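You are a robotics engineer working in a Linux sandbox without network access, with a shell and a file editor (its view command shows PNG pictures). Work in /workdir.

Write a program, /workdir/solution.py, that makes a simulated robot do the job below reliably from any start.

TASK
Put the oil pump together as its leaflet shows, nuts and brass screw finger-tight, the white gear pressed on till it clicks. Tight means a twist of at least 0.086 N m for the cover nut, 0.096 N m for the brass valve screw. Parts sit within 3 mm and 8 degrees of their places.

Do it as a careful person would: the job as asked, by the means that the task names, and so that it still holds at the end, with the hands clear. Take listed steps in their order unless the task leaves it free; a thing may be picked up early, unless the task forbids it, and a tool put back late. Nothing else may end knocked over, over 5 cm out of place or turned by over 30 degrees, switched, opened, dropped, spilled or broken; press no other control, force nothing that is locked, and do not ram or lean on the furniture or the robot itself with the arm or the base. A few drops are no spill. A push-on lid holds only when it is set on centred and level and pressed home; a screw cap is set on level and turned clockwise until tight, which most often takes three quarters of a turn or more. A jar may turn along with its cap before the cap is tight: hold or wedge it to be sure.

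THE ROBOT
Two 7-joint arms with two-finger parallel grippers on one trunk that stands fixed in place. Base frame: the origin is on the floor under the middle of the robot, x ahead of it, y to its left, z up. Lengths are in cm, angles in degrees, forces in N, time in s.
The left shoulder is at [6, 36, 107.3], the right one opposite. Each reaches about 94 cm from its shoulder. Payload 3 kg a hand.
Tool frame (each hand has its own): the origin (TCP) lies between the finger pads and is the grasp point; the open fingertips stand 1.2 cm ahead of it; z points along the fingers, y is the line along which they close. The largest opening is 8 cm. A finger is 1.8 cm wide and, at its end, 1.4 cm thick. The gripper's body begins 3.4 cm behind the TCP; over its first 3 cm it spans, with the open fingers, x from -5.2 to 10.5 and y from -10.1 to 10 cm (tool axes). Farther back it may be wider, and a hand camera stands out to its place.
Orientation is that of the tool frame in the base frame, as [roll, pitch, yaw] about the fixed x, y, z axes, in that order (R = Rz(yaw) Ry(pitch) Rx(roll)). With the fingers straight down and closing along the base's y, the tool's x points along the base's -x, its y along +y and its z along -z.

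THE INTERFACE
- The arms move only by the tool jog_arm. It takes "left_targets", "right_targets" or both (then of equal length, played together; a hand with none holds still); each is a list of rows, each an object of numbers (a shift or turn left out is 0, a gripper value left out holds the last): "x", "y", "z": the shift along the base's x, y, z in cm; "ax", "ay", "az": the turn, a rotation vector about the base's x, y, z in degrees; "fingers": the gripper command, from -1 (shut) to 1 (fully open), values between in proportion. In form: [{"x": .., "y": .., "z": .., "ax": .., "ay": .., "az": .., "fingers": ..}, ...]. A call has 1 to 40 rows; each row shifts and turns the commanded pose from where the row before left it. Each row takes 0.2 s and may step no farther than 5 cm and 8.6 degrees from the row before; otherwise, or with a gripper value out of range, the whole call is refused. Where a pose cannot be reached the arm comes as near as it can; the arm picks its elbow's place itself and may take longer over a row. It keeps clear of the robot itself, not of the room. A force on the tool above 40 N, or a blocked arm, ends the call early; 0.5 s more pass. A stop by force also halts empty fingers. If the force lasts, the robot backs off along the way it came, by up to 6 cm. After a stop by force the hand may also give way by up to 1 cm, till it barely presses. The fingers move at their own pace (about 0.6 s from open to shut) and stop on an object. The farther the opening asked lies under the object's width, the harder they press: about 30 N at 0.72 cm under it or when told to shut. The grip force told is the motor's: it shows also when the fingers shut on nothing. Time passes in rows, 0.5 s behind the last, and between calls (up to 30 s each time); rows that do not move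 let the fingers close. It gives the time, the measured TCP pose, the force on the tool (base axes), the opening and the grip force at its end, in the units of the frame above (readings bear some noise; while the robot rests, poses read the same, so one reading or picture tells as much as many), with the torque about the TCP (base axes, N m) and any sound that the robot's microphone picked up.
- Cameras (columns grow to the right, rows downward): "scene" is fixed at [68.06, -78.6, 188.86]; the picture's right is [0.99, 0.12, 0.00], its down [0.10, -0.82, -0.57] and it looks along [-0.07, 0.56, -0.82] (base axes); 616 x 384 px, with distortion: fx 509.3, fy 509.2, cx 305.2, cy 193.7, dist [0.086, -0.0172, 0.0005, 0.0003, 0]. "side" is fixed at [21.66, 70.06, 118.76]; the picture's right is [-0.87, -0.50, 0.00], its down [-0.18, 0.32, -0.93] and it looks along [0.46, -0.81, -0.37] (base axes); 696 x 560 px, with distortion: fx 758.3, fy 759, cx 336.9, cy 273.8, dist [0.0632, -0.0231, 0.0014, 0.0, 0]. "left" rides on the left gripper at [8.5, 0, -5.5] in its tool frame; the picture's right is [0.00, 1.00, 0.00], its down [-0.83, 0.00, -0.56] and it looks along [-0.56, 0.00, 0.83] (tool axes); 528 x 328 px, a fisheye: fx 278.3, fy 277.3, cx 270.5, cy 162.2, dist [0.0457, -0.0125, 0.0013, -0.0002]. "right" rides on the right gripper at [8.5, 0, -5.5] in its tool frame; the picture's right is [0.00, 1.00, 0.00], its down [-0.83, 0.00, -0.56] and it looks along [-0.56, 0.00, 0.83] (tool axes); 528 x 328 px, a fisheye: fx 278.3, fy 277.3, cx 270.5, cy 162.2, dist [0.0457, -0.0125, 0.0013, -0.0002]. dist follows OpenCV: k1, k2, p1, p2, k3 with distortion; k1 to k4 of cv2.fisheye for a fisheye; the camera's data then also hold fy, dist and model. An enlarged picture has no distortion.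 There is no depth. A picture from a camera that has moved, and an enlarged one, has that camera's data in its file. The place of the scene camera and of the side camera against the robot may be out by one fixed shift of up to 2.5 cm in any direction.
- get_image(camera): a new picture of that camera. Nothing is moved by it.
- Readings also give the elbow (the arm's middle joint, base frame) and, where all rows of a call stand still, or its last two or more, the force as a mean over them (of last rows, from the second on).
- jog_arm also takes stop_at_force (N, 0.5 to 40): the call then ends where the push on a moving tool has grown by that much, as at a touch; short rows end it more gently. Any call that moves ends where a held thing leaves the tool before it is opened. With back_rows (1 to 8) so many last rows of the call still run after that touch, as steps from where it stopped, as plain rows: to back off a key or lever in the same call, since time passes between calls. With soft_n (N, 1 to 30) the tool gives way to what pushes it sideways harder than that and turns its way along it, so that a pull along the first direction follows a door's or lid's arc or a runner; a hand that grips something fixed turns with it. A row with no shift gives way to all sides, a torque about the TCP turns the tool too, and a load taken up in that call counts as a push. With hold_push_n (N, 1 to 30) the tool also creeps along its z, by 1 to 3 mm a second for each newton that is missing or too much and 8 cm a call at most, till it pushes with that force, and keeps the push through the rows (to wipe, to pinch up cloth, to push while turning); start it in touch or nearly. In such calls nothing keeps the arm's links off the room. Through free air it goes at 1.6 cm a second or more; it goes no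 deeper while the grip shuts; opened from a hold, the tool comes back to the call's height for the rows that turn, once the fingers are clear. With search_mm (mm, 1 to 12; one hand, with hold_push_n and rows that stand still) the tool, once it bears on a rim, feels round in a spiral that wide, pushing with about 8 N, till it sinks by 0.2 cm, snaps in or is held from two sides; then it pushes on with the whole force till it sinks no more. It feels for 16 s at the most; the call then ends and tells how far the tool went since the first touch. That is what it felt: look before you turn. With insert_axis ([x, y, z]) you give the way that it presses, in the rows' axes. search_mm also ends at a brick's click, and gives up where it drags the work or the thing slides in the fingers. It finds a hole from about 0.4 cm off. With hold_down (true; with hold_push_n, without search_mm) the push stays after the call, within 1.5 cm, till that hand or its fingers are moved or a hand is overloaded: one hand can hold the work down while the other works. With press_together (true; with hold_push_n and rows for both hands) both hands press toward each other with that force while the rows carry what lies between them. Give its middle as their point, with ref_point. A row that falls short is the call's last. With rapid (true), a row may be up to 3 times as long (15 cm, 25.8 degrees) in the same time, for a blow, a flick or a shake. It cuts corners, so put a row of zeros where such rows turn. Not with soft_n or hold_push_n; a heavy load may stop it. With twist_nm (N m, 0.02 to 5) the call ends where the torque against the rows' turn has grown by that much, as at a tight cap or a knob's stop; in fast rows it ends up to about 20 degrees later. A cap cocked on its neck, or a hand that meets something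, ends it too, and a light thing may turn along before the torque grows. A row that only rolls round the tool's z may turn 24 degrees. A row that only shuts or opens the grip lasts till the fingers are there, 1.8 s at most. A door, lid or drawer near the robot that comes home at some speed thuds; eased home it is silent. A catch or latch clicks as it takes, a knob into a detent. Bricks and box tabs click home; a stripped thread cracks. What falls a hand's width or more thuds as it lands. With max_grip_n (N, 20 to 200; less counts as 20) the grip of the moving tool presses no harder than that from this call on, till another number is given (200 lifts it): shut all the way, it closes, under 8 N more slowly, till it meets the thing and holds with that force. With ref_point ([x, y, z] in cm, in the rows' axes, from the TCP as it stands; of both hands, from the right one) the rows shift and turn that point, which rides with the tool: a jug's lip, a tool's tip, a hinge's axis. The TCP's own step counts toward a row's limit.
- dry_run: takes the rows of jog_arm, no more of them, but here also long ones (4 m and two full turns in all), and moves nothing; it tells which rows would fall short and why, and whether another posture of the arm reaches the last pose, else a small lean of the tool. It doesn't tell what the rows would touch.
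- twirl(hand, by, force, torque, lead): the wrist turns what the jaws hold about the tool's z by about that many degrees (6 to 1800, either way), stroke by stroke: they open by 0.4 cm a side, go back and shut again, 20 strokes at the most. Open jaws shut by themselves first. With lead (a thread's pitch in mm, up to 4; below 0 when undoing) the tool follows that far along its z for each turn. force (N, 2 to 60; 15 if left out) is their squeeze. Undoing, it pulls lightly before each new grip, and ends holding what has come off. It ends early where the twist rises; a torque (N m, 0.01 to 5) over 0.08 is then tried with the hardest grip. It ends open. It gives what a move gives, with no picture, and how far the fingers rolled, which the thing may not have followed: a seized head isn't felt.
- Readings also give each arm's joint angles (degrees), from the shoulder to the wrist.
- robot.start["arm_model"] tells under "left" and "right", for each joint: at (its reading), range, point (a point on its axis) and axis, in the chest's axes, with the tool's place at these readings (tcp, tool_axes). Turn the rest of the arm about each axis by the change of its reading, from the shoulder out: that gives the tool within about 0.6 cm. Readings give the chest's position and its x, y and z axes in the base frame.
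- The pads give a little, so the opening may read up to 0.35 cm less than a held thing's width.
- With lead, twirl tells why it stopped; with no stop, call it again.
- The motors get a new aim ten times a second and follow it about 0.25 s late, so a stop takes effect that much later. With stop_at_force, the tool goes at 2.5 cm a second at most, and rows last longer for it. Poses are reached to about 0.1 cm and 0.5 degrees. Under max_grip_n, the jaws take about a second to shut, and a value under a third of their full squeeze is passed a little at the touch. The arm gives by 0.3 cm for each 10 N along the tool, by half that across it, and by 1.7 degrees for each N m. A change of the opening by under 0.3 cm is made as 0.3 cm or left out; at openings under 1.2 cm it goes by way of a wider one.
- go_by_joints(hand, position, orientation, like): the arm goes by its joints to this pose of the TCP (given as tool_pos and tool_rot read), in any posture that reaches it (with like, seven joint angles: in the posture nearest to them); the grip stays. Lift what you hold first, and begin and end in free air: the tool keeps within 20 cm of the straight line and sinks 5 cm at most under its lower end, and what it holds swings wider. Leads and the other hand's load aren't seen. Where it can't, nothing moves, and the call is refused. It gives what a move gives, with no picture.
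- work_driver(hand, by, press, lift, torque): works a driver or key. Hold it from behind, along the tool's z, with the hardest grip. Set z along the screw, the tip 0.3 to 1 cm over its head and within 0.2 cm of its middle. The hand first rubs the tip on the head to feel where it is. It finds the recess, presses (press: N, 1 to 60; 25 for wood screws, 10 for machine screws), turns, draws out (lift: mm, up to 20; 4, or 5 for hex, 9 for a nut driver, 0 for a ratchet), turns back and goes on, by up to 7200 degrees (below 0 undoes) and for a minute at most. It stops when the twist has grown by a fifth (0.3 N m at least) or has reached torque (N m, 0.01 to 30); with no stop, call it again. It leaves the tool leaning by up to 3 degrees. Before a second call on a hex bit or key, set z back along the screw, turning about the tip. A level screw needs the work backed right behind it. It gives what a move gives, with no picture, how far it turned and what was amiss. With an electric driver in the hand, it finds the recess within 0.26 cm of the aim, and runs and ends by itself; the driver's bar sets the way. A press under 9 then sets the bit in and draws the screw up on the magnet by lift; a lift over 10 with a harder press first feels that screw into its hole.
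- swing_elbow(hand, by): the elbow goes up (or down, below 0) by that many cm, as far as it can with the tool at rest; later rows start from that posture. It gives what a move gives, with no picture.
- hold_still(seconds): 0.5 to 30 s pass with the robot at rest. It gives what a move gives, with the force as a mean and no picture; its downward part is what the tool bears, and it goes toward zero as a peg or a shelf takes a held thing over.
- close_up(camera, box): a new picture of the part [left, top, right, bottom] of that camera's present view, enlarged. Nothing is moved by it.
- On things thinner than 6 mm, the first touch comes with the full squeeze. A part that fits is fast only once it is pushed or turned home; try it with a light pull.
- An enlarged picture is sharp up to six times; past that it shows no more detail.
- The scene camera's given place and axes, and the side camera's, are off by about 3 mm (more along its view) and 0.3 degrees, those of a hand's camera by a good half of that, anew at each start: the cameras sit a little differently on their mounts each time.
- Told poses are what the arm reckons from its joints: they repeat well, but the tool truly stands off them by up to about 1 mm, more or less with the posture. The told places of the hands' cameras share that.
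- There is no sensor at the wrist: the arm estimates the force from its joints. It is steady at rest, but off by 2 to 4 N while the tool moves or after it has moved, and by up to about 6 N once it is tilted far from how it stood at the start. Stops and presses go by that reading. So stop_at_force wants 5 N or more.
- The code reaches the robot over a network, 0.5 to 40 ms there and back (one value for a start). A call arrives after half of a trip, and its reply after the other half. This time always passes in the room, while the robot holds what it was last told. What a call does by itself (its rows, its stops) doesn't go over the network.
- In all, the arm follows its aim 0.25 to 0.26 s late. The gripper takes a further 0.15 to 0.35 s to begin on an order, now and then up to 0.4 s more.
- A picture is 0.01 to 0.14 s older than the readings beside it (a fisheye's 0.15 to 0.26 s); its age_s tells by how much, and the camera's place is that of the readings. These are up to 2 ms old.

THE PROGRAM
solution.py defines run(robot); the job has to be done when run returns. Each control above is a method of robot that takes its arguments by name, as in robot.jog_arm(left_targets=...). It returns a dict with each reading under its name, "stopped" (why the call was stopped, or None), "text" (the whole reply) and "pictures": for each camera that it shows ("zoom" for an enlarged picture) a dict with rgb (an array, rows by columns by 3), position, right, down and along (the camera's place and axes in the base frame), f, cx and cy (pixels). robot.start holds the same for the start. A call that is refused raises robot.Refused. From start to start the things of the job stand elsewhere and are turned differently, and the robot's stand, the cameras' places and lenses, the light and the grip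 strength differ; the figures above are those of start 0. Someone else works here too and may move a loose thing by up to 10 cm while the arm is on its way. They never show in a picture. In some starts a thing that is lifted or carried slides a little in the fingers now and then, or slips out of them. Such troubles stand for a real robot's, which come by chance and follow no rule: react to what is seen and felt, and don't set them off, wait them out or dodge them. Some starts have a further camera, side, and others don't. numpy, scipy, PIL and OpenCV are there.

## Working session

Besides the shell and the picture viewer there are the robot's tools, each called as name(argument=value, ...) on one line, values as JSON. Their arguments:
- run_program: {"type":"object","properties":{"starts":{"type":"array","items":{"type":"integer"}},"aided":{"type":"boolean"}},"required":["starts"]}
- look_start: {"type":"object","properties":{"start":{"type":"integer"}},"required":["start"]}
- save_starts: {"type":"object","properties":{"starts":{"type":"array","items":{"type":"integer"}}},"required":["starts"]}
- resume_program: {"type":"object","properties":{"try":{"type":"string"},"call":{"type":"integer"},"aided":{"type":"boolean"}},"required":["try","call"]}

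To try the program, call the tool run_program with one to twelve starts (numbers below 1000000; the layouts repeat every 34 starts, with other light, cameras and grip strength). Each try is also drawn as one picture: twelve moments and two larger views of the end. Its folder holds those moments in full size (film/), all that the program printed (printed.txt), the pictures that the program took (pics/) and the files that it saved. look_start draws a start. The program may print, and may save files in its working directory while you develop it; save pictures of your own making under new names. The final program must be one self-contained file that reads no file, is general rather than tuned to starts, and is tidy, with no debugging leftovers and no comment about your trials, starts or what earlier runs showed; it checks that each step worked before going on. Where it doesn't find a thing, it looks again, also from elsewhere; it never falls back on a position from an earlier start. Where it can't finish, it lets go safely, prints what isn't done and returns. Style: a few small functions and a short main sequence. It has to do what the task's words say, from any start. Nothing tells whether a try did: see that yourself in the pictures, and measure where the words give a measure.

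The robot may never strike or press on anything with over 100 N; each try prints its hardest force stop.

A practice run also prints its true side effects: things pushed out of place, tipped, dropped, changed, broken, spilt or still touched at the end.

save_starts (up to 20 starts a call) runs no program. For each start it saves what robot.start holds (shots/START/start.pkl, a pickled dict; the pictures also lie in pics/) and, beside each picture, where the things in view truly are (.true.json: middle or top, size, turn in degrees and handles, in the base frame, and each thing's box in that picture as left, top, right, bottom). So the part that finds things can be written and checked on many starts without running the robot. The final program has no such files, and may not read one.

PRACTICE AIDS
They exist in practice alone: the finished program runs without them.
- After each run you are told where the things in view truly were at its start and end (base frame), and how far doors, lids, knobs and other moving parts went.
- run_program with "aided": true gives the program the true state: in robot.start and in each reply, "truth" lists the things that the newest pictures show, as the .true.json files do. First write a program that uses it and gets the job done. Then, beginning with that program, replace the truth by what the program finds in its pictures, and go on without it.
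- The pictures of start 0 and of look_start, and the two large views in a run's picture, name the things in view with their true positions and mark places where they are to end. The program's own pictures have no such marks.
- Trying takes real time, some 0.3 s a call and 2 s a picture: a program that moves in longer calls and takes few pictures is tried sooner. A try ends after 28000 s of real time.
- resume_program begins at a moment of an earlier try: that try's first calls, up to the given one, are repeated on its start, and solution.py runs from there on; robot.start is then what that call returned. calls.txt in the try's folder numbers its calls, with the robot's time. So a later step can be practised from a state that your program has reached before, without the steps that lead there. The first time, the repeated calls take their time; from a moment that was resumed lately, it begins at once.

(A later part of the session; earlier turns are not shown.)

View /workdir/v/a.png

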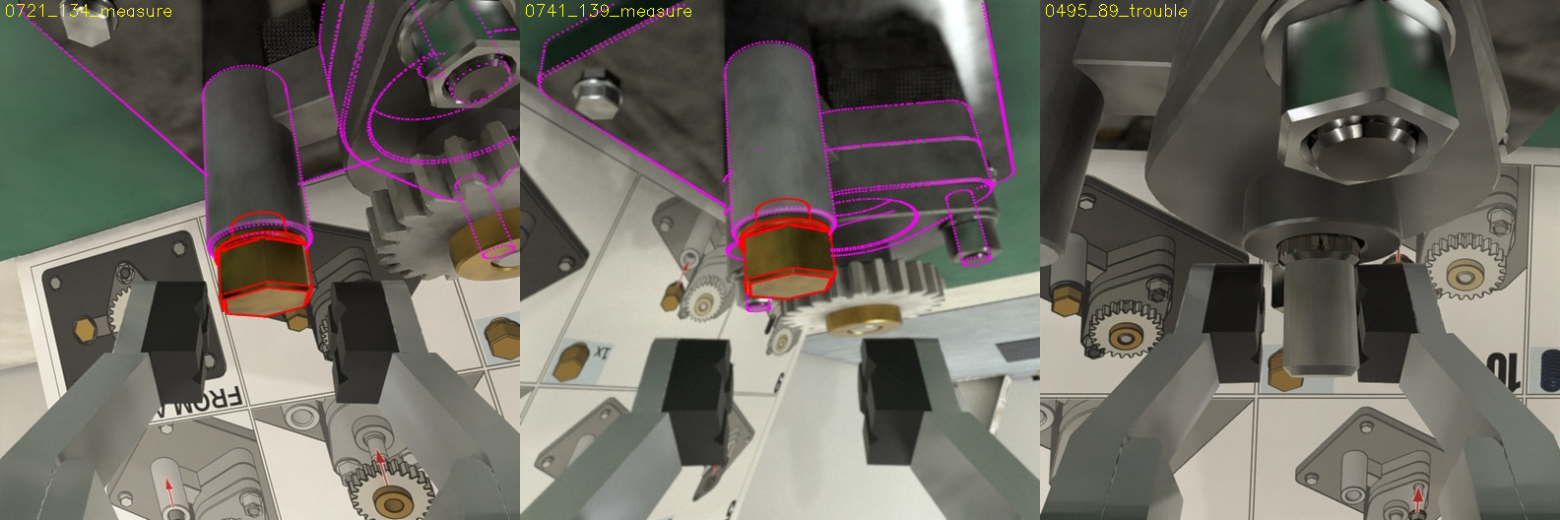

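```bash
cd /workdir && ls && wc -l src/* && cat src/g_job.py
```

```text
ba.py
base.py
build.py
core.py
dev.py
e1.py
e10.py
e11.py
e12.py
e13.py
e14.py
e15.py
e16.py
e17.py
e18.py
e19.py
e2.py
e20.py
e21.py
e22.py
e23.py
e24.py
e25.py
e26.py
e27.py
e28.py
e3.py
e4.py
e5.py
e6.py
e7.py
e8.py
e9.py
ed.py
fit1.py
fit2.py
fit3.py
fit4.py
lay.py
lg.sh
lib.py
m.py
mk.sh
mont.py
mounts0.pkl
mv.sh
o1
o2
pics
r1.pkl
r2.pkl
runs
shots
showstarts.py
showstarts2.py
sm.sh
solution.py
src
src_old1
src_old2
src_old3
start0
starts.txt
v
  194 src/a_geom.py
  182 src/b_vision.py
   45 src/c2_list.py
   40 src/c_parts.py
  132 src/d_motion.py
  132 src/e_bench.py
  173 src/f_plan.py
  411 src/g_job.py
   49 src/t1.py
   31 src/t2.py
   27 src/t3.py
   21 src/t4.py
   55 src/t5.py
   11 src/t6.py
   15 src/t7.py
   27 src/t_common.py
  106 src/t_dev.py
 1651 total


# ---------------------------------------------------------------- moving about the bench and looking for the parts

class Scout:
    """Moves one hand at a time over the bench and keeps track of what is there."""

    def __init__(self, robot):
        self.hands = [Hand(robot, side) for side in ('left', 'right')]
        self.hand, self.bench = self.hands[1], Bench()
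        self.load = self.held = None    # the part in the hand, and its pose in the tool's frame
        self.tries, self.mishaps = 0, (Trouble, robot.Refused)
        for hand in self.hands:
            hand.fingers(8)
            hand.move(hand.home, step=4.5)
            hand.calibrate()

    def planner(self, part):
        return Planner(self.bench, part, self.hands, whim=self.tries)

    def use(self, hand):
        if hand is not self.hand:
            self.travel(self.hand.home)
            self.hand = hand

    def travel(self, goal):
        """Goes up, across and down, no higher than it takes to clear everything."""
        hand = self.hand
        path = np.array([hand.pose] + glide(hand.pose, goal, 2))
        if self.bench.mat is not None:
            points = [PALM, finger_points(hand.width)]
            if self.load:
                points.append(carry(self.held, self.load.shape.rims[::5, :3]))
            gaps = Relief(self.bench.things(self.load)).gap(carry(path, np.concatenate(points)), 12)
            z = np.maximum(path[:, 2, 3], maximum_filter1d(path[:, 2, 3] + 1.2 - gaps, 3))
            path[:, 2, 3] = np.minimum(np.maximum.accumulate(z), np.maximum.accumulate(z[::-1])[::-1])
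        if apart(path[0], hand.pose) > .1:
            hand.go(path[0], step=1.5)
        hand.go(*path[1:], *[goal] * bool(apart(path[-1], goal) > .1))
        hand.raise_elbow()
        if apart(hand.pose, goal) > .5:
            raise Trouble(f'the {hand.side} hand falls short of its goal')

    def look(self, point, radius, *left_out):
        return self.hand.look(point, radius, self.bench.things(self.load, *left_out))

    def scan(self, aside, back=0):
        """A picture of a stretch of the bench from above its front edge, and the point in its middle."""
        tool, middle = viewpoint(carry(self.bench.mat, (back - 11, aside, 25))), carry(self.bench.mat, (2, aside, 0))
        self.use(max(self.hands, key=lambda hand: hand.spare(tool)))
        self.hand.fingers(8)
        self.travel(pose((min(self.hand.spare(tool) - 2, 0) * 1.3, 0, 0)) @ tool)
        return self.look(middle, 18), middle

    def overview(self):
        """Finds the mat, the pump's body and the leaflet, first from afar and then from close by."""
        for y in (-6, 10, -22, 2):
            self.travel(viewpoint((40, y, 113), 0, 8))
            if self.bench.locate(self.hand.look((72, y, MAT), 45)):
                self.bench.adjust(self.scan(0)[0])
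                return self.bench.find_body([self.look(self.bench.body[:3, 3], 10)], coarse=.5)
        raise Trouble('the mat, the pump body or the leaflet is not in sight')

    def survey(self):
        """Looks for all loose parts anew, from other places for each try and again if one is missing."""
        bench = self.bench
        loose = sorted((part for part in bench.parts if not part.fitted), key=lambda part: -part.shape.size)
        for part in loose:
            part.pose = None
            if part.shape is SHAFT:
                bench.fixtures = []
        for attempt in (self.tries, self.tries + 1):
            back, aside = ((0, 0), (5, 4), (-5, -5), (9, -3))[attempt % 4]
            pictures = []
            for y in (-10, -30, 10, 30):
                view, middle = self.scan(aside + y, back)
                span = middle[1] + np.array((-30 if y == -30 else -12, 30 if y == 30 else 12))
                pictures += [(self.look(spot, 6), spot) for spot in bench.spots(view, middle, span)]
            self.identify(loose, pictures)
            if all(part.pose is not None for part in loose):
                break

    def identify(self, loose, pictures):
        """Finds the loose parts. The plain plunger resembles a piece of almost anything, so it comes last."""
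        for plain, tipped, part in product((False, True), (False, True), loose):
            if part.pose is None and (part.shape is PLUNGER) == plain:
                fits, least = self.bench.candidates(part, pictures, tipped), .36 if tipped else .55
                if tipped:
                    fits = sorted(fits + self.bench.candidates(part, pictures, False)[:1], key=lambda fit: -fit[0])
                for score, T, view in fits[:5]:
                    if tipped:
                        score, T, view = self.second_look(part, T, view)
                    if score > least:
                        least, part.pose, part.view = score, T, view
                    if least > .55:
                        break
                if part.shape is SHAFT and part.pose is not None and tilt(part.pose) < 15:
                    self.bench.fixtures = [(HOLDER, part.pose)]

    def second_look(self, part, T, first):
        """Checks a doubtful fit from close by and from another side."""
        middle = carry(T, part.shape.middle)
        tools = np.array([tool_at(middle + (0, 0, up), yaw, lean)
                          for yaw, lean, up in product(range(-90, 91, 15), (-10, 0, 10, 20), (7, 12))])
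        alike = unit(carry(tools, CAMERA[:3, 3:].T)[:, 0] - middle) @ unit(first.eye - middle)
        costs = self.planner(part).effort(tools, 7) + 20 * np.abs(alike - .88) + (tools[:, 2, 3] - middle[2]) / 2
        h, k = np.unravel_index(costs.argmin(), costs.shape)
        if np.isinf(costs[h, k]):
            return 0, T, first
        self.use(self.hands[h])
        self.travel(tools[k])
        view = self.look(middle, 2 + part.shape.size / 2, part)
        T = best_fit(part.shape, [T], [first, view], LOOSE, .2)[1]
        return min(agreement(part.shape, T, v) for v in (first, view)) * self.bench.possible(part, T), T, view

    def inspect(self, part):
        """Finds the part again from where the hand is now; tells whether it lies as was thought."""
        old, shape = part.pose, part.shape
        spot = carry(old, shape.middle)
        view = self.look(spot, 2.5 + shape.size / 2, part)
        self.bench.adjust(view)
        fits = [self.bench.match(part, view, spot, False)]
        if part.view:
            T = best_fit(shape, [old], [part.view, view], LOOSE if tilt(old) > 5 else FLAT, .2)[1]
            fits.append(((agreement(shape, T, view) + .15) * self.bench.possible(part, T), T))
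        if max(score for score, _ in fits) < .5:
            fits.append(self.bench.match(part, view, spot, True))
        score, T = max(fits, key=lambda fit: fit[0])
        if score > .45 and shape is SHAFT and abs(askew := wrap(heading(T) - heading(self.bench.mat), 90)) < 12:
            T = T @ spin(-askew)    # its holder has it square to the mat; its mirror flats show little
        part.pose, part.view = part.alike(T, old) if score > .45 else None, view
        if part.pose is None:
            raise Trouble(f'the {part.name} is not where it was')
        return apart(old, part.pose) < .8


# ---------------------------------------------------------------- handling the parts

class Fitter(Scout):
    def take(self, part):
        """Picks the part up, and gives the plan that the grasp was chosen for."""
        for _ in range(4):
            plan = self.planner(part).fetch()
            self.use(plan.hand)
            self.hand.fingers(plan.width + PLAY)
            self.travel(raised(part.pose @ plan.grasp, 4))
            if self.inspect(part) and self.planner(part).allows(plan):
                self.grasp(part, plan)
                return plan
        raise Trouble(f'the {part.name} does not stay where it is')

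    def grasp(self, part, plan):
        hand, shape, tool = self.hand, part.shape, part.pose @ plan.grasp
        hand.go(raised(tool, 3), step=1)
        touched = not hand.move(tool, step=.4, stop_at_force=8) or hand.pose[2, 3] > tool[2, 3] + .12
        if touched:
            hand.go(raised(hand.pose, .1), free=False)
        if hand.pose[2, 3] > tool[2, 3] + .45:
            raise Trouble(f'something is in the way of the {part.name}')
        view = self.look(carry(part.pose, shape.middle), 1.5 + shape.size / 2, part)
        rocking = .3 if tilt(part.pose) < 5 else 3
        T = best_fit(shape, [part.pose], [part.view, view], (.2, .2, .15, rocking, rocking, 3))[1]
        if agreement(shape, T, view) < .3:
            raise Trouble(f'the {part.name} is not between the fingers')
        tool = T @ plan.grasp
        hand.settle(raised(tool, touched * max(hand.pose[2, 3] - tool[2, 3], 0)), .1)
        hand.fingers(0, max_grip_n=part.grip)
        if not .68 * plan.width < hand.width < plan.width + .25:
            raise Trouble(f'the fingers did not close on the {part.name} as they should')
        self.load, self.held, part.pose, part.view = part, inv(hand.pose) @ T, T, None
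        hand.go(raised(hand.pose, 2.5), step=1)

    def let_go(self):
        """Opens the fingers a little and rises clear."""
        self.load = None
        self.hand.go(raised(self.hand.pose, 3), step=1, opening=self.hand.width + PLAY)

    def lower(self, depth):
        """Goes straight down, and on after a touch while that gets it further. Gives how far it falls short."""
        hand = self.hand
        level = hand.pose[2, 3] - depth
        for _ in range(5):
            before = hand.pose[2, 3]
            if hand.move(raised(hand.pose, level - before), step=.12, stop_at_force=6) or before - hand.pose[2, 3] < .06:
                break
        return hand.pose[2, 3] - level

    def set_down(self, goal):
        part, hand = self.load, self.hand
        self.travel(raised(goal, 1.5) @ inv(self.held))
        self.lower(1.5)
        T = hand.pose @ self.held
        upright = np.abs(T[2, 2]) > .7
        part.pose = pose((*carry(T, part.shape.middle)[:2], MAT), (0, 0, heading(T))) if upright else T
        self.let_go()

    def watch(self, earlier=()):
        """Sees how the part sits in the hand, and where the body is below it."""
        part, hand = self.load, self.hand
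        point = (carry(self.bench.body, (*part.seat[:2], part.mouth)) + hand.pose[:3, 3]) / 2
        view = self.look(point, 5.5)
        score, T = best_fit(part.shape, [hand.pose @ self.held], [view], (.15, .15, .01, 3, 1, 1), .15, view.camera)
        if score < .35:
            raise Trouble(f'the {part.name} has slipped')
        self.held = inv(hand.pose) @ T
        view.covers.append((part.shape, T))
        self.bench.find_body([view, *earlier])
        return view

    def put_in(self, part, seat):
        """Lines the part up over its place by sight and lowers it in."""
        hand, bench = self.hand, self.bench

        def tool(height):
            return bench.body @ raised(seat, part.mouth + height - part.seat[2]) @ inv(self.held)

        for aside in (0, .1, -.1):
            self.travel(tool(3.5))
            above = [self.watch()]
            for height in (1.7, .6):
                hand.go(tool(height), step=.4, stop_at_force=8)
                self.watch(above)
            hand.settle(pose(carry(spin(heading(hand.pose @ DOWN)), (aside, 0, 0))) @ tool(.25), .035)
            beyond = 0 if part.two_way else .3
            if self.lower(part.mouth + .25 - part.entered + beyond) - beyond < .2:
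                return
            hand.go(raised(hand.pose, 2), step=.5)
        raise Trouble(f'the {part.name} does not go in')

    def press(self, part):
        """Pushes the part on, a little more each time, till it clicks."""
        hand, clicked = self.hand, False
        for _ in range(14):
            stopped = not hand.move(raised(hand.aim, -.15), free=False)
            clicked = 'snap' in str(hand.reply.get('heard'))
            if stopped or clicked:
                break
        hand.move(hand.pose, free=False)
        if not clicked:
            raise Trouble(f'the {part.name} does not click')

    def turn(self, part, angle, **options):
        """Turns the nut or screw clockwise along its thread."""
        hand, body = self.hand, self.bench.body
        sunk = raised(part.pose, -min(part.pitch * angle / 360, part.pose[2, 3] - part.seat[2])) @ spin(-angle)
        hand.go(body @ sunk @ inv(body @ part.pose) @ hand.aim, free=False, max_grip_n=part.grip, **options)
        part.pose = sunk
        if hand.width < .75 * part.holds[0][1]:
            raise Trouble(f'the {part.name} is not between the fingers')

    def resists(self, part, angle):
        """Grips the flats and turns by small steps. Tells whether the part is so tight that it spreads the jaws,
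        which takes a twist of about 0.14 N m."""
        hand = self.hand
        hand.fingers(0, max_grip_n=part.grip)
        flats = hand.width
        if flats < part.holds[0][1]:
            for step in np.diff(np.r_[0:angle - 5:20, angle]):
                self.turn(part, step)
                if hand.width > flats + .08:
                    return True
        return False

    def measure(self, part, earlier=()):
        """Sees where the body is and how the part sits in it. Gives the picture and whether the part shows in it."""
        bench = self.bench
        view = self.look(carry(bench.place(part), part.shape.middle), 5)
        bench.find_body([view, *earlier], part)
        covers, view.covers = view.covers, view.covers[:1] + bench.things(part)
        guesses = [bench.body @ raised(part.pose, z - part.pose[2, 3]) @ spin(turned)
                   for z in (part.pose[2, 3], part.seat[2]) for turned in ((0, 20, -20) if part.pitch else (0,))]
        slack = (.03, .03, .3, .3, .3, 8) if part.pitch else (.07, .07, .3, 1, 1, 8)
        fits = [refine(part.shape, T, [view], slack) for T in guesses]
        score, T = max(((agreement(part.shape, T, view), inv(bench.body) @ T) for T in fits), key=lambda fit: fit[0])
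        view.covers = covers
        if score > .45:
            part.pose = pose((*part.seat[:2], T[2, 3])) @ spin(heading(T))
        return view, score > .45

    def tighten(self, part):
        """Turns the nut or screw on, stroke by stroke, till it has twice been found tight."""
        hand, grasp, first, last = self.planner(part).strokes()
        opening, tight = part.holds[0][1] + PLAY, 0

        def yaw():
            return first - (first - heading(self.bench.place(part)) - 30) % 60

        def start():
            return pose(self.bench.place(part)[:3, 3]) @ spin(yaw()) @ grasp

        def far():
            return part.pose[2, 3] > part.seat[2] + .08

        self.use(hand)
        hand.fingers(opening)
        self.travel(raised(start(), 4))
        above = self.measure(part)[0]
        hand.go(raised(start(), 1.5), step=1)
        if not self.measure(part, [above])[1]:
            return
        hand.go(raised(start(), 1.2), start(), step=.3, stop_at_force=8)
        for _ in range(22):
            hand.settle(start(), .05)
            if not far():
                tight += self.resists(part, yaw() - last)
                if tight == 2:
                    return self.let_go()
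                hand.go(start(), free=False, opening=opening)
            for _ in range(400 // (first - last)):
                if far():
                    self.turn(part, yaw() - last, opening=0)
                    hand.go(start(), free=False, opening=opening)
            self.measure(part)
        raise Trouble(f'the {part.name} does not get tight')

    def viewing(self, part, near):
        """A pose of the hand, at about this yaw, from which it sees the fitted part."""
        tools = np.array([tool_at(self.bench.place(part)[:3, 3] + (0, 0, 8), near + aside, lean)
                          for aside, lean in product((0, -15, 15), range(-10, 41, 10))])
        costs = self.planner(part).effort(tools, self.hand.width)[self.hands.index(self.hand)]
        return tools[costs.argmin()] if costs.min() < np.inf else self.hand.pose

    def check(self, part):
        """Sees that the part is down on its seat; the plunger and the spring sink out of sight."""
        seen, sinks = self.measure(part)[1], part.shape in (PLUNGER, SPRING)
        for yaw in (0, -50, 50):
            if not seen and not sinks:
                self.travel(self.viewing(part, yaw))
                seen = self.measure(part)[1]
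        if seen and part.pose[2, 3] > part.seat[2] + (.1 if part.pitch else .2):
            raise Trouble(f'the {part.name} is not down on its seat')
        if not seen and not sinks:
            part.pose, part.fitted = None, False
            raise Trouble(f'the {part.name} is not in its place')
        part.pose[2, 3] = part.seat[2]

    def fetch(self, part):
        """Takes the part up so that it can go in, if need be by way of the mat. Gives its pose at the seat."""
        for _ in range(4):
            plan = self.take(part)
            if plan.direct:
                return plan.goal
            self.set_down(plan.goal)
        raise Trouble(f'the {part.name} can not be taken so that it goes in')

    def fit(self, part):
        """One try at a step of the leaflet."""
        if part.pose is None:
            self.overview()
            self.survey()
        if part.pose is None:
            raise Trouble(f'the {part.name} is not in sight')
        if not part.fitted:
            seat = self.fetch(part)
            self.put_in(part, seat)
            if part.shape is GEAR:
                self.press(part)
            part.pose, part.fitted = raised(seat, part.entered - part.seat[2]), True
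            if part.pitch:
                self.turn(part, 30)
            self.let_go()
        if part.pitch:
            self.tighten(part)
        self.check(part)

    def release(self):
        """Puts back what the hand still carries, and lets go."""
        hand, part = self.hand, self.load
        hand.rest()
        if part and not part.fitted and hand.width > .5:
            hand.go(raised(hand.pose, 3), step=.5)
            self.set_down(part.pose)
        else:
            self.let_go()

    def recover(self, part):
        """Gets ready for a new try, trusting nothing that was seen before."""
        self.release()
        if part.fitted:
            self.overview()
            self.travel(self.viewing(part, 0))
        else:
            part.pose = None

    def complete(self, part):
        """Does a step of the leaflet, with new tries after any trouble; tells whether it is done."""
        for self.tries in range(6):
            try:
                if self.tries:
                    self.recover(part)
                self.fit(part)
                return True
            except self.mishaps as trouble:
                print(f'{part.name}: {trouble}')
        return False

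    def withdraw(self):
        for act in (self.release, lambda: self.travel(self.hand.home)):
            try:
                act()
            except self.mishaps as trouble:
                print(trouble)


def run(robot):
    fitter = Fitter(robot)
    undone = list(fitter.bench.parts)
    while undone and fitter.complete(undone[0]):
        undone.pop(0)
    fitter.withdraw()
    print('Not done: ' + ', '.join(part.name for part in undone) if undone else 'The oil pump is assembled.')
```

```bash
cd /workdir && cat src/a_geom.py src/b_vision.py
```

```text
from dataclasses import dataclass
from functools import cached_property, lru_cache
from itertools import product

import cv2
import numpy as np
from scipy.ndimage import maximum_filter1d
from scipy.spatial.transform import Rotation

# ---------------------------------------------------------------- poses (4 x 4, cm and degrees)

UP = np.array([0., 0., 1.])


def pose(at=(0, 0, 0), turn=(0, 0, 0)):
    """The pose at a point, turned by a rotation vector."""
    T = np.eye(4)
    T[:3, :3] = cv2.Rodrigues(np.radians(np.array(turn, float)))[0]
    T[:3, 3] = at
    return T


def spin(degrees):
    return pose(turn=(0, 0, degrees))


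def raised(T, by):
    return pose((0, 0, by)) @ T


def inv(T):
    return np.linalg.inv(T)


def carry(T, points):
    """The points as they lie when their frame is at the pose, or at each of many poses."""
    return np.asarray(points) @ T[..., :3, :3].swapaxes(-1, -2) + (T[:3, 3] if T.ndim == 2 else T[:, None, :3, 3])


def turn_between(A, B):
    """The rotation vector, in base axes, that turns A into B."""
    return Rotation.from_matrix(B[:3, :3] @ A[:3, :3].T).as_rotvec(degrees=True)


def apart(A, B):
    """How far two poses differ, in cm; twenty degrees count as one."""
    return np.linalg.norm(A[:3, 3] - B[:3, 3]) + np.linalg.norm(turn_between(A, B)) / 20


def tilt(T):
    return np.degrees(np.arccos(np.clip(T[..., 2, 2], -1, 1)))


def heading(T):
    return np.degrees(np.arctan2(T[..., 1, 0] - T[..., 0, 1], T[..., 0, 0] + T[..., 1, 1]))


def wrap(degrees, period=360):
    return (degrees + period / 2) % period - period / 2


def unit(v):
    return v / np.maximum(np.linalg.norm(v, axis=-1, keepdims=True), 1e-9)


def lattice(*axes):
    return np.stack(np.meshgrid(*axes, indexing='ij'), -1)


# ---------------------------------------------------------------- shapes, built of bevelled prisms

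ANGLES = np.radians(np.arange(360))
RAYS = np.stack([np.cos(ANGLES), np.sin(ANGLES)], 1)


def disc(diameter):
    return np.full(360, diameter / 2)


def polygon(sides, across_flats):
    """A regular polygon with a flat facing x."""
    return across_flats / 2 / np.cos(wrap(ANGLES, 2 * np.pi / sides))


def hull(*circles):
    """The convex hull of circles (x, y, radius)."""
    support = np.max([RAYS @ (x, y) + r for x, y, r in circles], 0)
    return np.min(support / np.maximum(RAYS @ RAYS.T, 1e-6), 1)


def slab(x, y, corner=0.):
    return hull(*[(i * (x / 2 - corner), j * (y / 2 - corner), corner) for i in (-1, 1) for j in (-1, 1)])


def lobed(count, *harmonics):
    """An outline with one of its lobes toward x."""
    return sum(a * np.cos(k * count * ANGLES) for k, a in enumerate(harmonics))


class Prism:
    """An outline (its radius at each degree) drawn out along z: a solid, or a hole in the solids."""

    def __init__(self, radii, z0, z1, bevel=(0, 0), at=(0, 0), hole=False):
        self.radii, self.z0, self.z1, self.bevel, self.hole = radii, z0, z1, bevel, hole
        self.at = np.array(at, float)
        self.outline = radii[:, None] * RAYS + self.at
        self.tangent = unit(np.roll(self.outline, -1, 0) - np.roll(self.outline, 1, 0))
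        self.normal = self.tangent[:, ::-1] * (1, -1)
        self.slant = (-1 if hole else 1) / np.maximum((self.normal * RAYS).sum(1), .5)

    def contains(self, p, slack):
        inside = (p[:, 2] > self.z0 - slack) & (p[:, 2] < self.z1 + slack)
        if inside.any():
            x, y, z = (p[inside] - (*self.at, 0)).T
            i = np.rint(np.degrees(np.arctan2(y, x))).astype(int) % 360
            cut = np.maximum(np.maximum(self.z0 + self.bevel[0] - z, z - self.z1 + self.bevel[1]), 0)
            slant = self.slant[i]
            inside[inside] = np.sqrt(x * x + y * y) < self.radii[i] - cut * slant + slack * np.abs(slant)
        return inside

    def rims(self, spacing):
        """Points and tangents along the edges of both ends."""
        run = np.cumsum(np.linalg.norm(self.outline - np.roll(self.outline, 1, 0), axis=1))
        i = np.unique(np.searchsorted(run, np.arange(0, run[-1], spacing)))
        low, high = self.bevel
        for z, cut in sorted({(self.z0, low), (self.z0 + low, 0), (self.z1 - high, 0), (self.z1, high)}):
            xy = self.outline[i] - (cut * self.slant[i])[:, None] * RAYS[i]
            yield np.c_[xy, np.full(len(i), z), self.tangent[i], np.zeros(len(i))]

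    def flanks(self, eye, spacing):
        """Points and tangents along the lines where the side turns away from the eye."""
        facing = np.einsum('ij,ij->i', eye[:2] - self.outline, self.normal) > 0
        z = np.arange(self.z0 + self.bevel[0] + spacing / 2, self.z1 - self.bevel[1], spacing)
        for x, y in self.outline[1:][facing[1:] != facing[:-1]]:
            yield z[:, None] * (0, 0, 1, 0, 0, 0) + (x, y, 0, 0, 0, 1)


class Shape:
    """Solid prisms less the holes that follow them, and further edges given as lines (from, to)."""

    def __init__(self, *prisms, spacing=.1, lines=()):
        self.prisms, self.spacing = prisms, spacing
        rims = [rim for p in prisms for rim in p.rims(spacing)]
        for a, b in np.array(lines, float):
            count = int(np.linalg.norm(b - a) / spacing) + 1
            rims.append(np.c_[np.linspace(a, b, count), np.tile(unit(b - a), (count, 1))])
        self.rims = np.concatenate(rims)
        self.box = np.array([self.rims[:, :3].min(0), self.rims[:, :3].max(0)])
        self.middle, self.size = self.box.mean(0), np.ptp(self.box, axis=0).max()
        self.radius = np.linalg.norm(self.box[1] - self.middle)

    def contains(self, points, slack=-.012):
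        inside = np.zeros(len(points), bool)
        for p in self.prisms:
            if p.hole:
                inside[inside] = ~p.contains(points[inside], -slack)
            else:
                inside |= p.contains(points, slack)
        return inside

    def hides(self, points, eye):
        way = unit(eye - points) + 1e-9
        walls = (self.box[:, None] - points) / way
        near, far = walls.min(0).max(1).clip(.04), walls.max(0).min(1)
        hidden = near < far
        if hidden.any():
            steps = near[hidden, None] + (far - near)[hidden, None] * (np.arange(14) / 13) ** 2
            rays = points[hidden, None] + way[hidden, None] * steps[..., None]
            hidden[hidden] = self.contains(rays.reshape(-1, 3)).reshape(-1, 14).any(1)
        return hidden

    def edges(self, eye, stride=1):
        """The edge points and tangents seen from the eye, all in the shape's own frame."""
        flanks = [line for p in self.prisms for line in p.flanks(eye, self.spacing)]
        edges = np.concatenate([self.rims] + flanks)[::stride]
        return edges[~self.hides(edges[:, :3], eye)]


class Assembly:
    """Shapes that are fixed to each other, each given with its pose."""

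    def __init__(self, members):
        self.members = members

    def edges(self, eye, stride=1):
        found = []
        for shape, T in self.members:
            edges = shape.edges(carry(inv(T), eye), stride)
            edges = np.c_[carry(T, edges[:, :3]), edges[:, 3:] @ T[:3, :3].T]
            for other, C in self.members:
                if C is not T:
                    edges = edges[~other.hides(carry(inv(C), edges[:, :3]), carry(inv(C), eye))]
            found.append(edges)
        return np.concatenate(found)


# ---------------------------------------------------------------- fitting shapes to pictures

class View:
    """An enlarged (distortion-free) picture with its camera's pose and the shapes that stand in the way."""

    def __init__(self, picture, camera, covers=()):
        self.camera = camera
        self.f, self.centre = picture['f'], np.array([picture['cx'], picture['cy']])
        self.rgb, self.covers = picture['rgb'], list(covers)

    @lru_cache(4)
    def gradients(self):
        smooth = cv2.GaussianBlur(np.sqrt(self.rgb.astype(np.float32) + 6), (0, 0), .9)
        return [cv2.Sobel(smooth, -1, *d, scale=1 / 8) for d in ((1, 0), (0, 1))]

    @property
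    def eye(self):
        return self.camera[:3, 3]

    def pixels(self, points):
        p = (points - self.eye) @ self.camera[:3, :3]
        return self.f * p[..., :2] / p[..., 2:] + self.centre

    def point(self, pixel, z):
        """The point at height z that is seen at this pixel."""
        ray = self.camera[:3, :3] @ np.r_[(pixel - self.centre) / self.f, 1]
        return self.eye + ray * (z - self.eye[2]) / ray[2]

    def sample(self, image, points):
        return cv2.remap(image, self.pixels(points).astype(np.float32), None, cv2.INTER_LINEAR)

    def scale(self, point):
        """Pixels to the centimetre at this point."""
        return self.f / np.linalg.norm(point - self.eye)

    def sees(self, points):
        pixels = self.pixels(points)
        seen = ((pixels > 3) & (pixels < np.array(self.rgb.shape[1::-1]) - 4)).all(1)
        seen &= (points - self.eye) @ self.camera[:3, 2] > 0
        rays = unit(points - self.eye)
        for shape, T in self.covers:
            way = carry(T, shape.middle) - self.eye
            behind = seen & ((rays @ way) ** 2 > way @ way - shape.radius ** 2)
            if behind.any():
                back = inv(T)
                seen[behind] = ~shape.hides(carry(back, points[behind]), carry(back, self.eye))
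        return seen

    def edges(self, shape, T, stride=1, whole=False):
        """The points of the shape's visible edges, their pixels and their normals in the picture."""
        edges = shape.edges(carry(inv(T), self.eye), stride)
        points, tangents = carry(T, edges[:, :3]), edges[:, 3:] @ T[:3, :3].T
        pixels = self.pixels(points)
        along = unit(self.pixels(points + .01 * tangents) - pixels)
        seen = slice(None) if whole else self.sees(points)
        return points[seen], pixels[seen], along[seen, ::-1] * (1, -1)

    def patch(self, shape, T):
        """The pixels within the shape's outer bounds."""
        mask, points = np.zeros(self.rgb.shape[:2], np.uint8), carry(T, shape.rims[:, :3])
        if ((points - self.eye) @ self.camera[:3, 2]).min() > 1:
            cv2.fillConvexPoly(mask, cv2.convexHull(self.pixels(points).astype(np.int32)), 1)
        return mask > 0

    def tint(self, shape, T):
        r, g, b = self.rgb[self.patch(shape, T)].T + 4.
        shares = {'blue': np.mean((b > 1.4 * r) & (b > 1.15 * g)), 'brass': np.mean(np.minimum(r, g) > 1.5 * b), None: .36}
        return max(shares, key=shares.get)

    def tensor(self):
        gx, gy = self.gradients()
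        return [(a * b).sum(2) for a, b in ((gx, gx), (gy, gy), (gx, gy))]

    @cached_property
    def gaps(self):
        """For each of eight directions, how far each pixel is from an edge that runs that way."""
        xx, yy, xy = self.tensor()
        angle, steep = np.arctan2(2 * xy, xx - yy) / 2, np.sqrt(xx + yy) * 100
        least = max(10, 2.5 * np.median(steep))
        slopes = [(steep * part(angle)).astype(np.int16) for part in (np.cos, np.sin)]
        lines = cv2.Canny(*slopes, least, 1.6 * least, L2gradient=True) > 0
        others = [~lines | (np.abs(wrap(np.degrees(angle) - k * 22.5, 180)) > 20) for k in range(8)]
        return np.uint8([cv2.distanceTransform(np.uint8(other), cv2.DIST_L2, 3).clip(0, 255).round() for other in others])

    def corners(self, blur):
        """How strongly edges of different directions meet near each pixel."""
        xx, yy, xy = (cv2.GaussianBlur(t, (0, 0), blur) for t in self.tensor())
        return np.sqrt(((xx + yy) / 2 - np.hypot((xx - yy) / 2, xy)).clip(0))

    def crossings(self, pixels, normals, reach):
        """The offsets and strengths of the picture's edges that cross each normal."""
        s = np.arange(-int(reach) - 2, int(reach) + 3, dtype=float)
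        at = (pixels[:, None] + s[:, None] * normals[:, None]).astype(np.float32)
        gx, gy = (cv2.remap(g, at, None, cv2.INTER_LINEAR) for g in self.gradients())
        nx, ny = normals[:, :1, None], normals[:, 1:, None]
        across, along = np.linalg.norm(gx * nx + gy * ny, axis=2), np.linalg.norm(gx * ny - gy * nx, axis=2)
        a, g, b = across[:, :-2], across[:, 1:-1], across[:, 2:]
        peak = (g > a) & (g >= b) & (g > 2 * along[:, 1:-1])
        return s[1:-1] + peak * .5 * (a - b) / np.minimum(a - 2 * g + b, -1e-6), peak * g ** 2 / (g ** 2 + .15 ** 2)


def agreement(shape, T, view):
    """How much of the shape's outline the picture shows, with all directions counting alike: 0 to 1."""
    _, pixels, normals = view.edges(shape, T)
    if len(pixels) < 5:
        return 0
    offsets, strengths = view.crossings(pixels, normals, 4)
    hits = (strengths * np.exp(-.5 * (offsets / 1.3) ** 2)).max(1)
    direction = (np.degrees(np.arctan2(*normals.T)) // 30).astype(int) % 6
    weights = 1 / (np.bincount(direction)[direction] + .03 * len(hits))
    return hits @ weights / max(weights.sum(), 2.2) * len(hits) / (len(hits) + 20)


def pulls(offsets, strengths, moved, width):
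    """Where the nearby edges draw each outline point, and how surely."""
    w = strengths * np.exp(-.5 * ((offsets - moved[:, None]) / width) ** 2)
    total = w.sum(1)
    return (w * offsets).sum(1) / (total + 1e-9), total / (total + .15)


def refine(shape, T, views, slack, coarse=.1, frame=np.eye(4)):
    """Slides the shape onto the pictures' edges, which at first draw it from about coarse (cm). It may
    stray from its pose by about slack: cm along and degrees about the frame's x, y and z."""
    prior, axes, firmness = T, frame[:3, :3], np.diag(1 / np.array(slack, float) ** 2)
    for blur in [coarse / 2 ** k for k in range(5) if coarse / 2 ** k > .02] + [0]:
        rows = []
        for view in views:
            points, pixels, normals = view.edges(shape, T, 2 if blur > .04 else 1)
            if len(points):
                width = max(blur * view.scale(T[:3, 3]), .9)
                moves = [np.tile(a, (len(points), 1)) for a in axes.T]
                moves += [np.radians(np.cross(a, points - T[:3, 3])) for a in axes.T]
                J = np.stack([((view.pixels(points + .01 * m) - pixels) * normals).sum(1) * 100 for m in moves], 1)
                rows.append((J, width, *view.crossings(pixels, normals, 3 * width)))
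        strayed, step = np.r_[T[:3, 3] - prior[:3, 3], turn_between(prior, T)].reshape(2, 3) @ axes, np.zeros(6)
        for _ in range(8):
            A, b = firmness.copy(), -firmness @ strayed.ravel()
            for J, width, offsets, strengths in rows:
                aim, sure = pulls(offsets, strengths, J @ step, width)
                weighted = J.T * sure / (10 * width ** 2)
                A, b = A + weighted @ J, b + weighted @ aim
            step = np.linalg.solve(A, b)
        T = pose(T[:3, 3] + axes @ step[:3], axes @ step[3:]) @ pose(-T[:3, 3]) @ T
    return T


def best_fit(shape, poses, views, slack, coarse=.1, frame=np.eye(4)):
    """The best score and pose reached from any of the poses. As one ring is easily taken for the next, it
    also tries from just above and below in the last picture."""
    def best(starts, blur, bonus):
        fits = [refine(shape, T, views, slack, blur, frame) for T in starts]
        return max(((np.mean([agreement(shape, T, v) for v in views]) + bonus, T) for T in fits), key=lambda f: f[0])

    first = best(poses, coarse, 0)
    down, normal = views[-1].camera[:3, 1], frame[:3, 2]
    shift = .18 * unit(down - normal * (normal @ down))
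    return max(first, best([poses[0], pose(shift) @ first[1], pose(-shift) @ first[1]], .04, -.03), key=lambda f: f[0])


def search(shape, poses, view, reach, blur, taken=()):
    """Shifts the shape across the picture from each pose, by up to reach, heedless of the edges of things
    that are taken already. Gives the best places first."""
    scale = view.scale(poses[0][:3, 3])
    step = max(1, int(blur * scale))
    n = int(reach * scale / step) + 1
    near = np.exp(-.5 * (view.gaps[:, ::step, ::step] / (blur * scale)) ** 2)
    for thing in taken:
        near[:, view.patch(*thing)[::step, ::step]] = .2
    near = np.pad(near, ((0, 0), (2 * n, 2 * n), (2 * n, 2 * n)), constant_values=.2)
    windows = np.lib.stride_tricks.sliding_window_view(near, (2 * n + 1, 2 * n + 1), (1, 2))
    found = []
    for T in poses:
        _, pixels, normals = view.edges(shape, T, len(shape.rims) // 250 + 1, whole=True)
        column, row = (np.rint(pixels / step).astype(int) + n).clip(0, np.array(windows.shape[2:0:-1]) - 1).T
        direction = np.rint(np.degrees(np.arctan2(normals[:, 1], normals[:, 0])) / 22.5).astype(int) % 8
        scores = windows[direction, row, column].mean(0)
        shift = (np.array(np.unravel_index(scores.argmax(), scores.shape))[::-1] - n) * step
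        middle = carry(T, shape.middle)
        found.append((scores.max(), pose(view.point(view.pixels(middle) + shift, middle[2]) - middle) @ T))
    return [T for _, T in sorted(found, key=lambda f: -f[0])]
```

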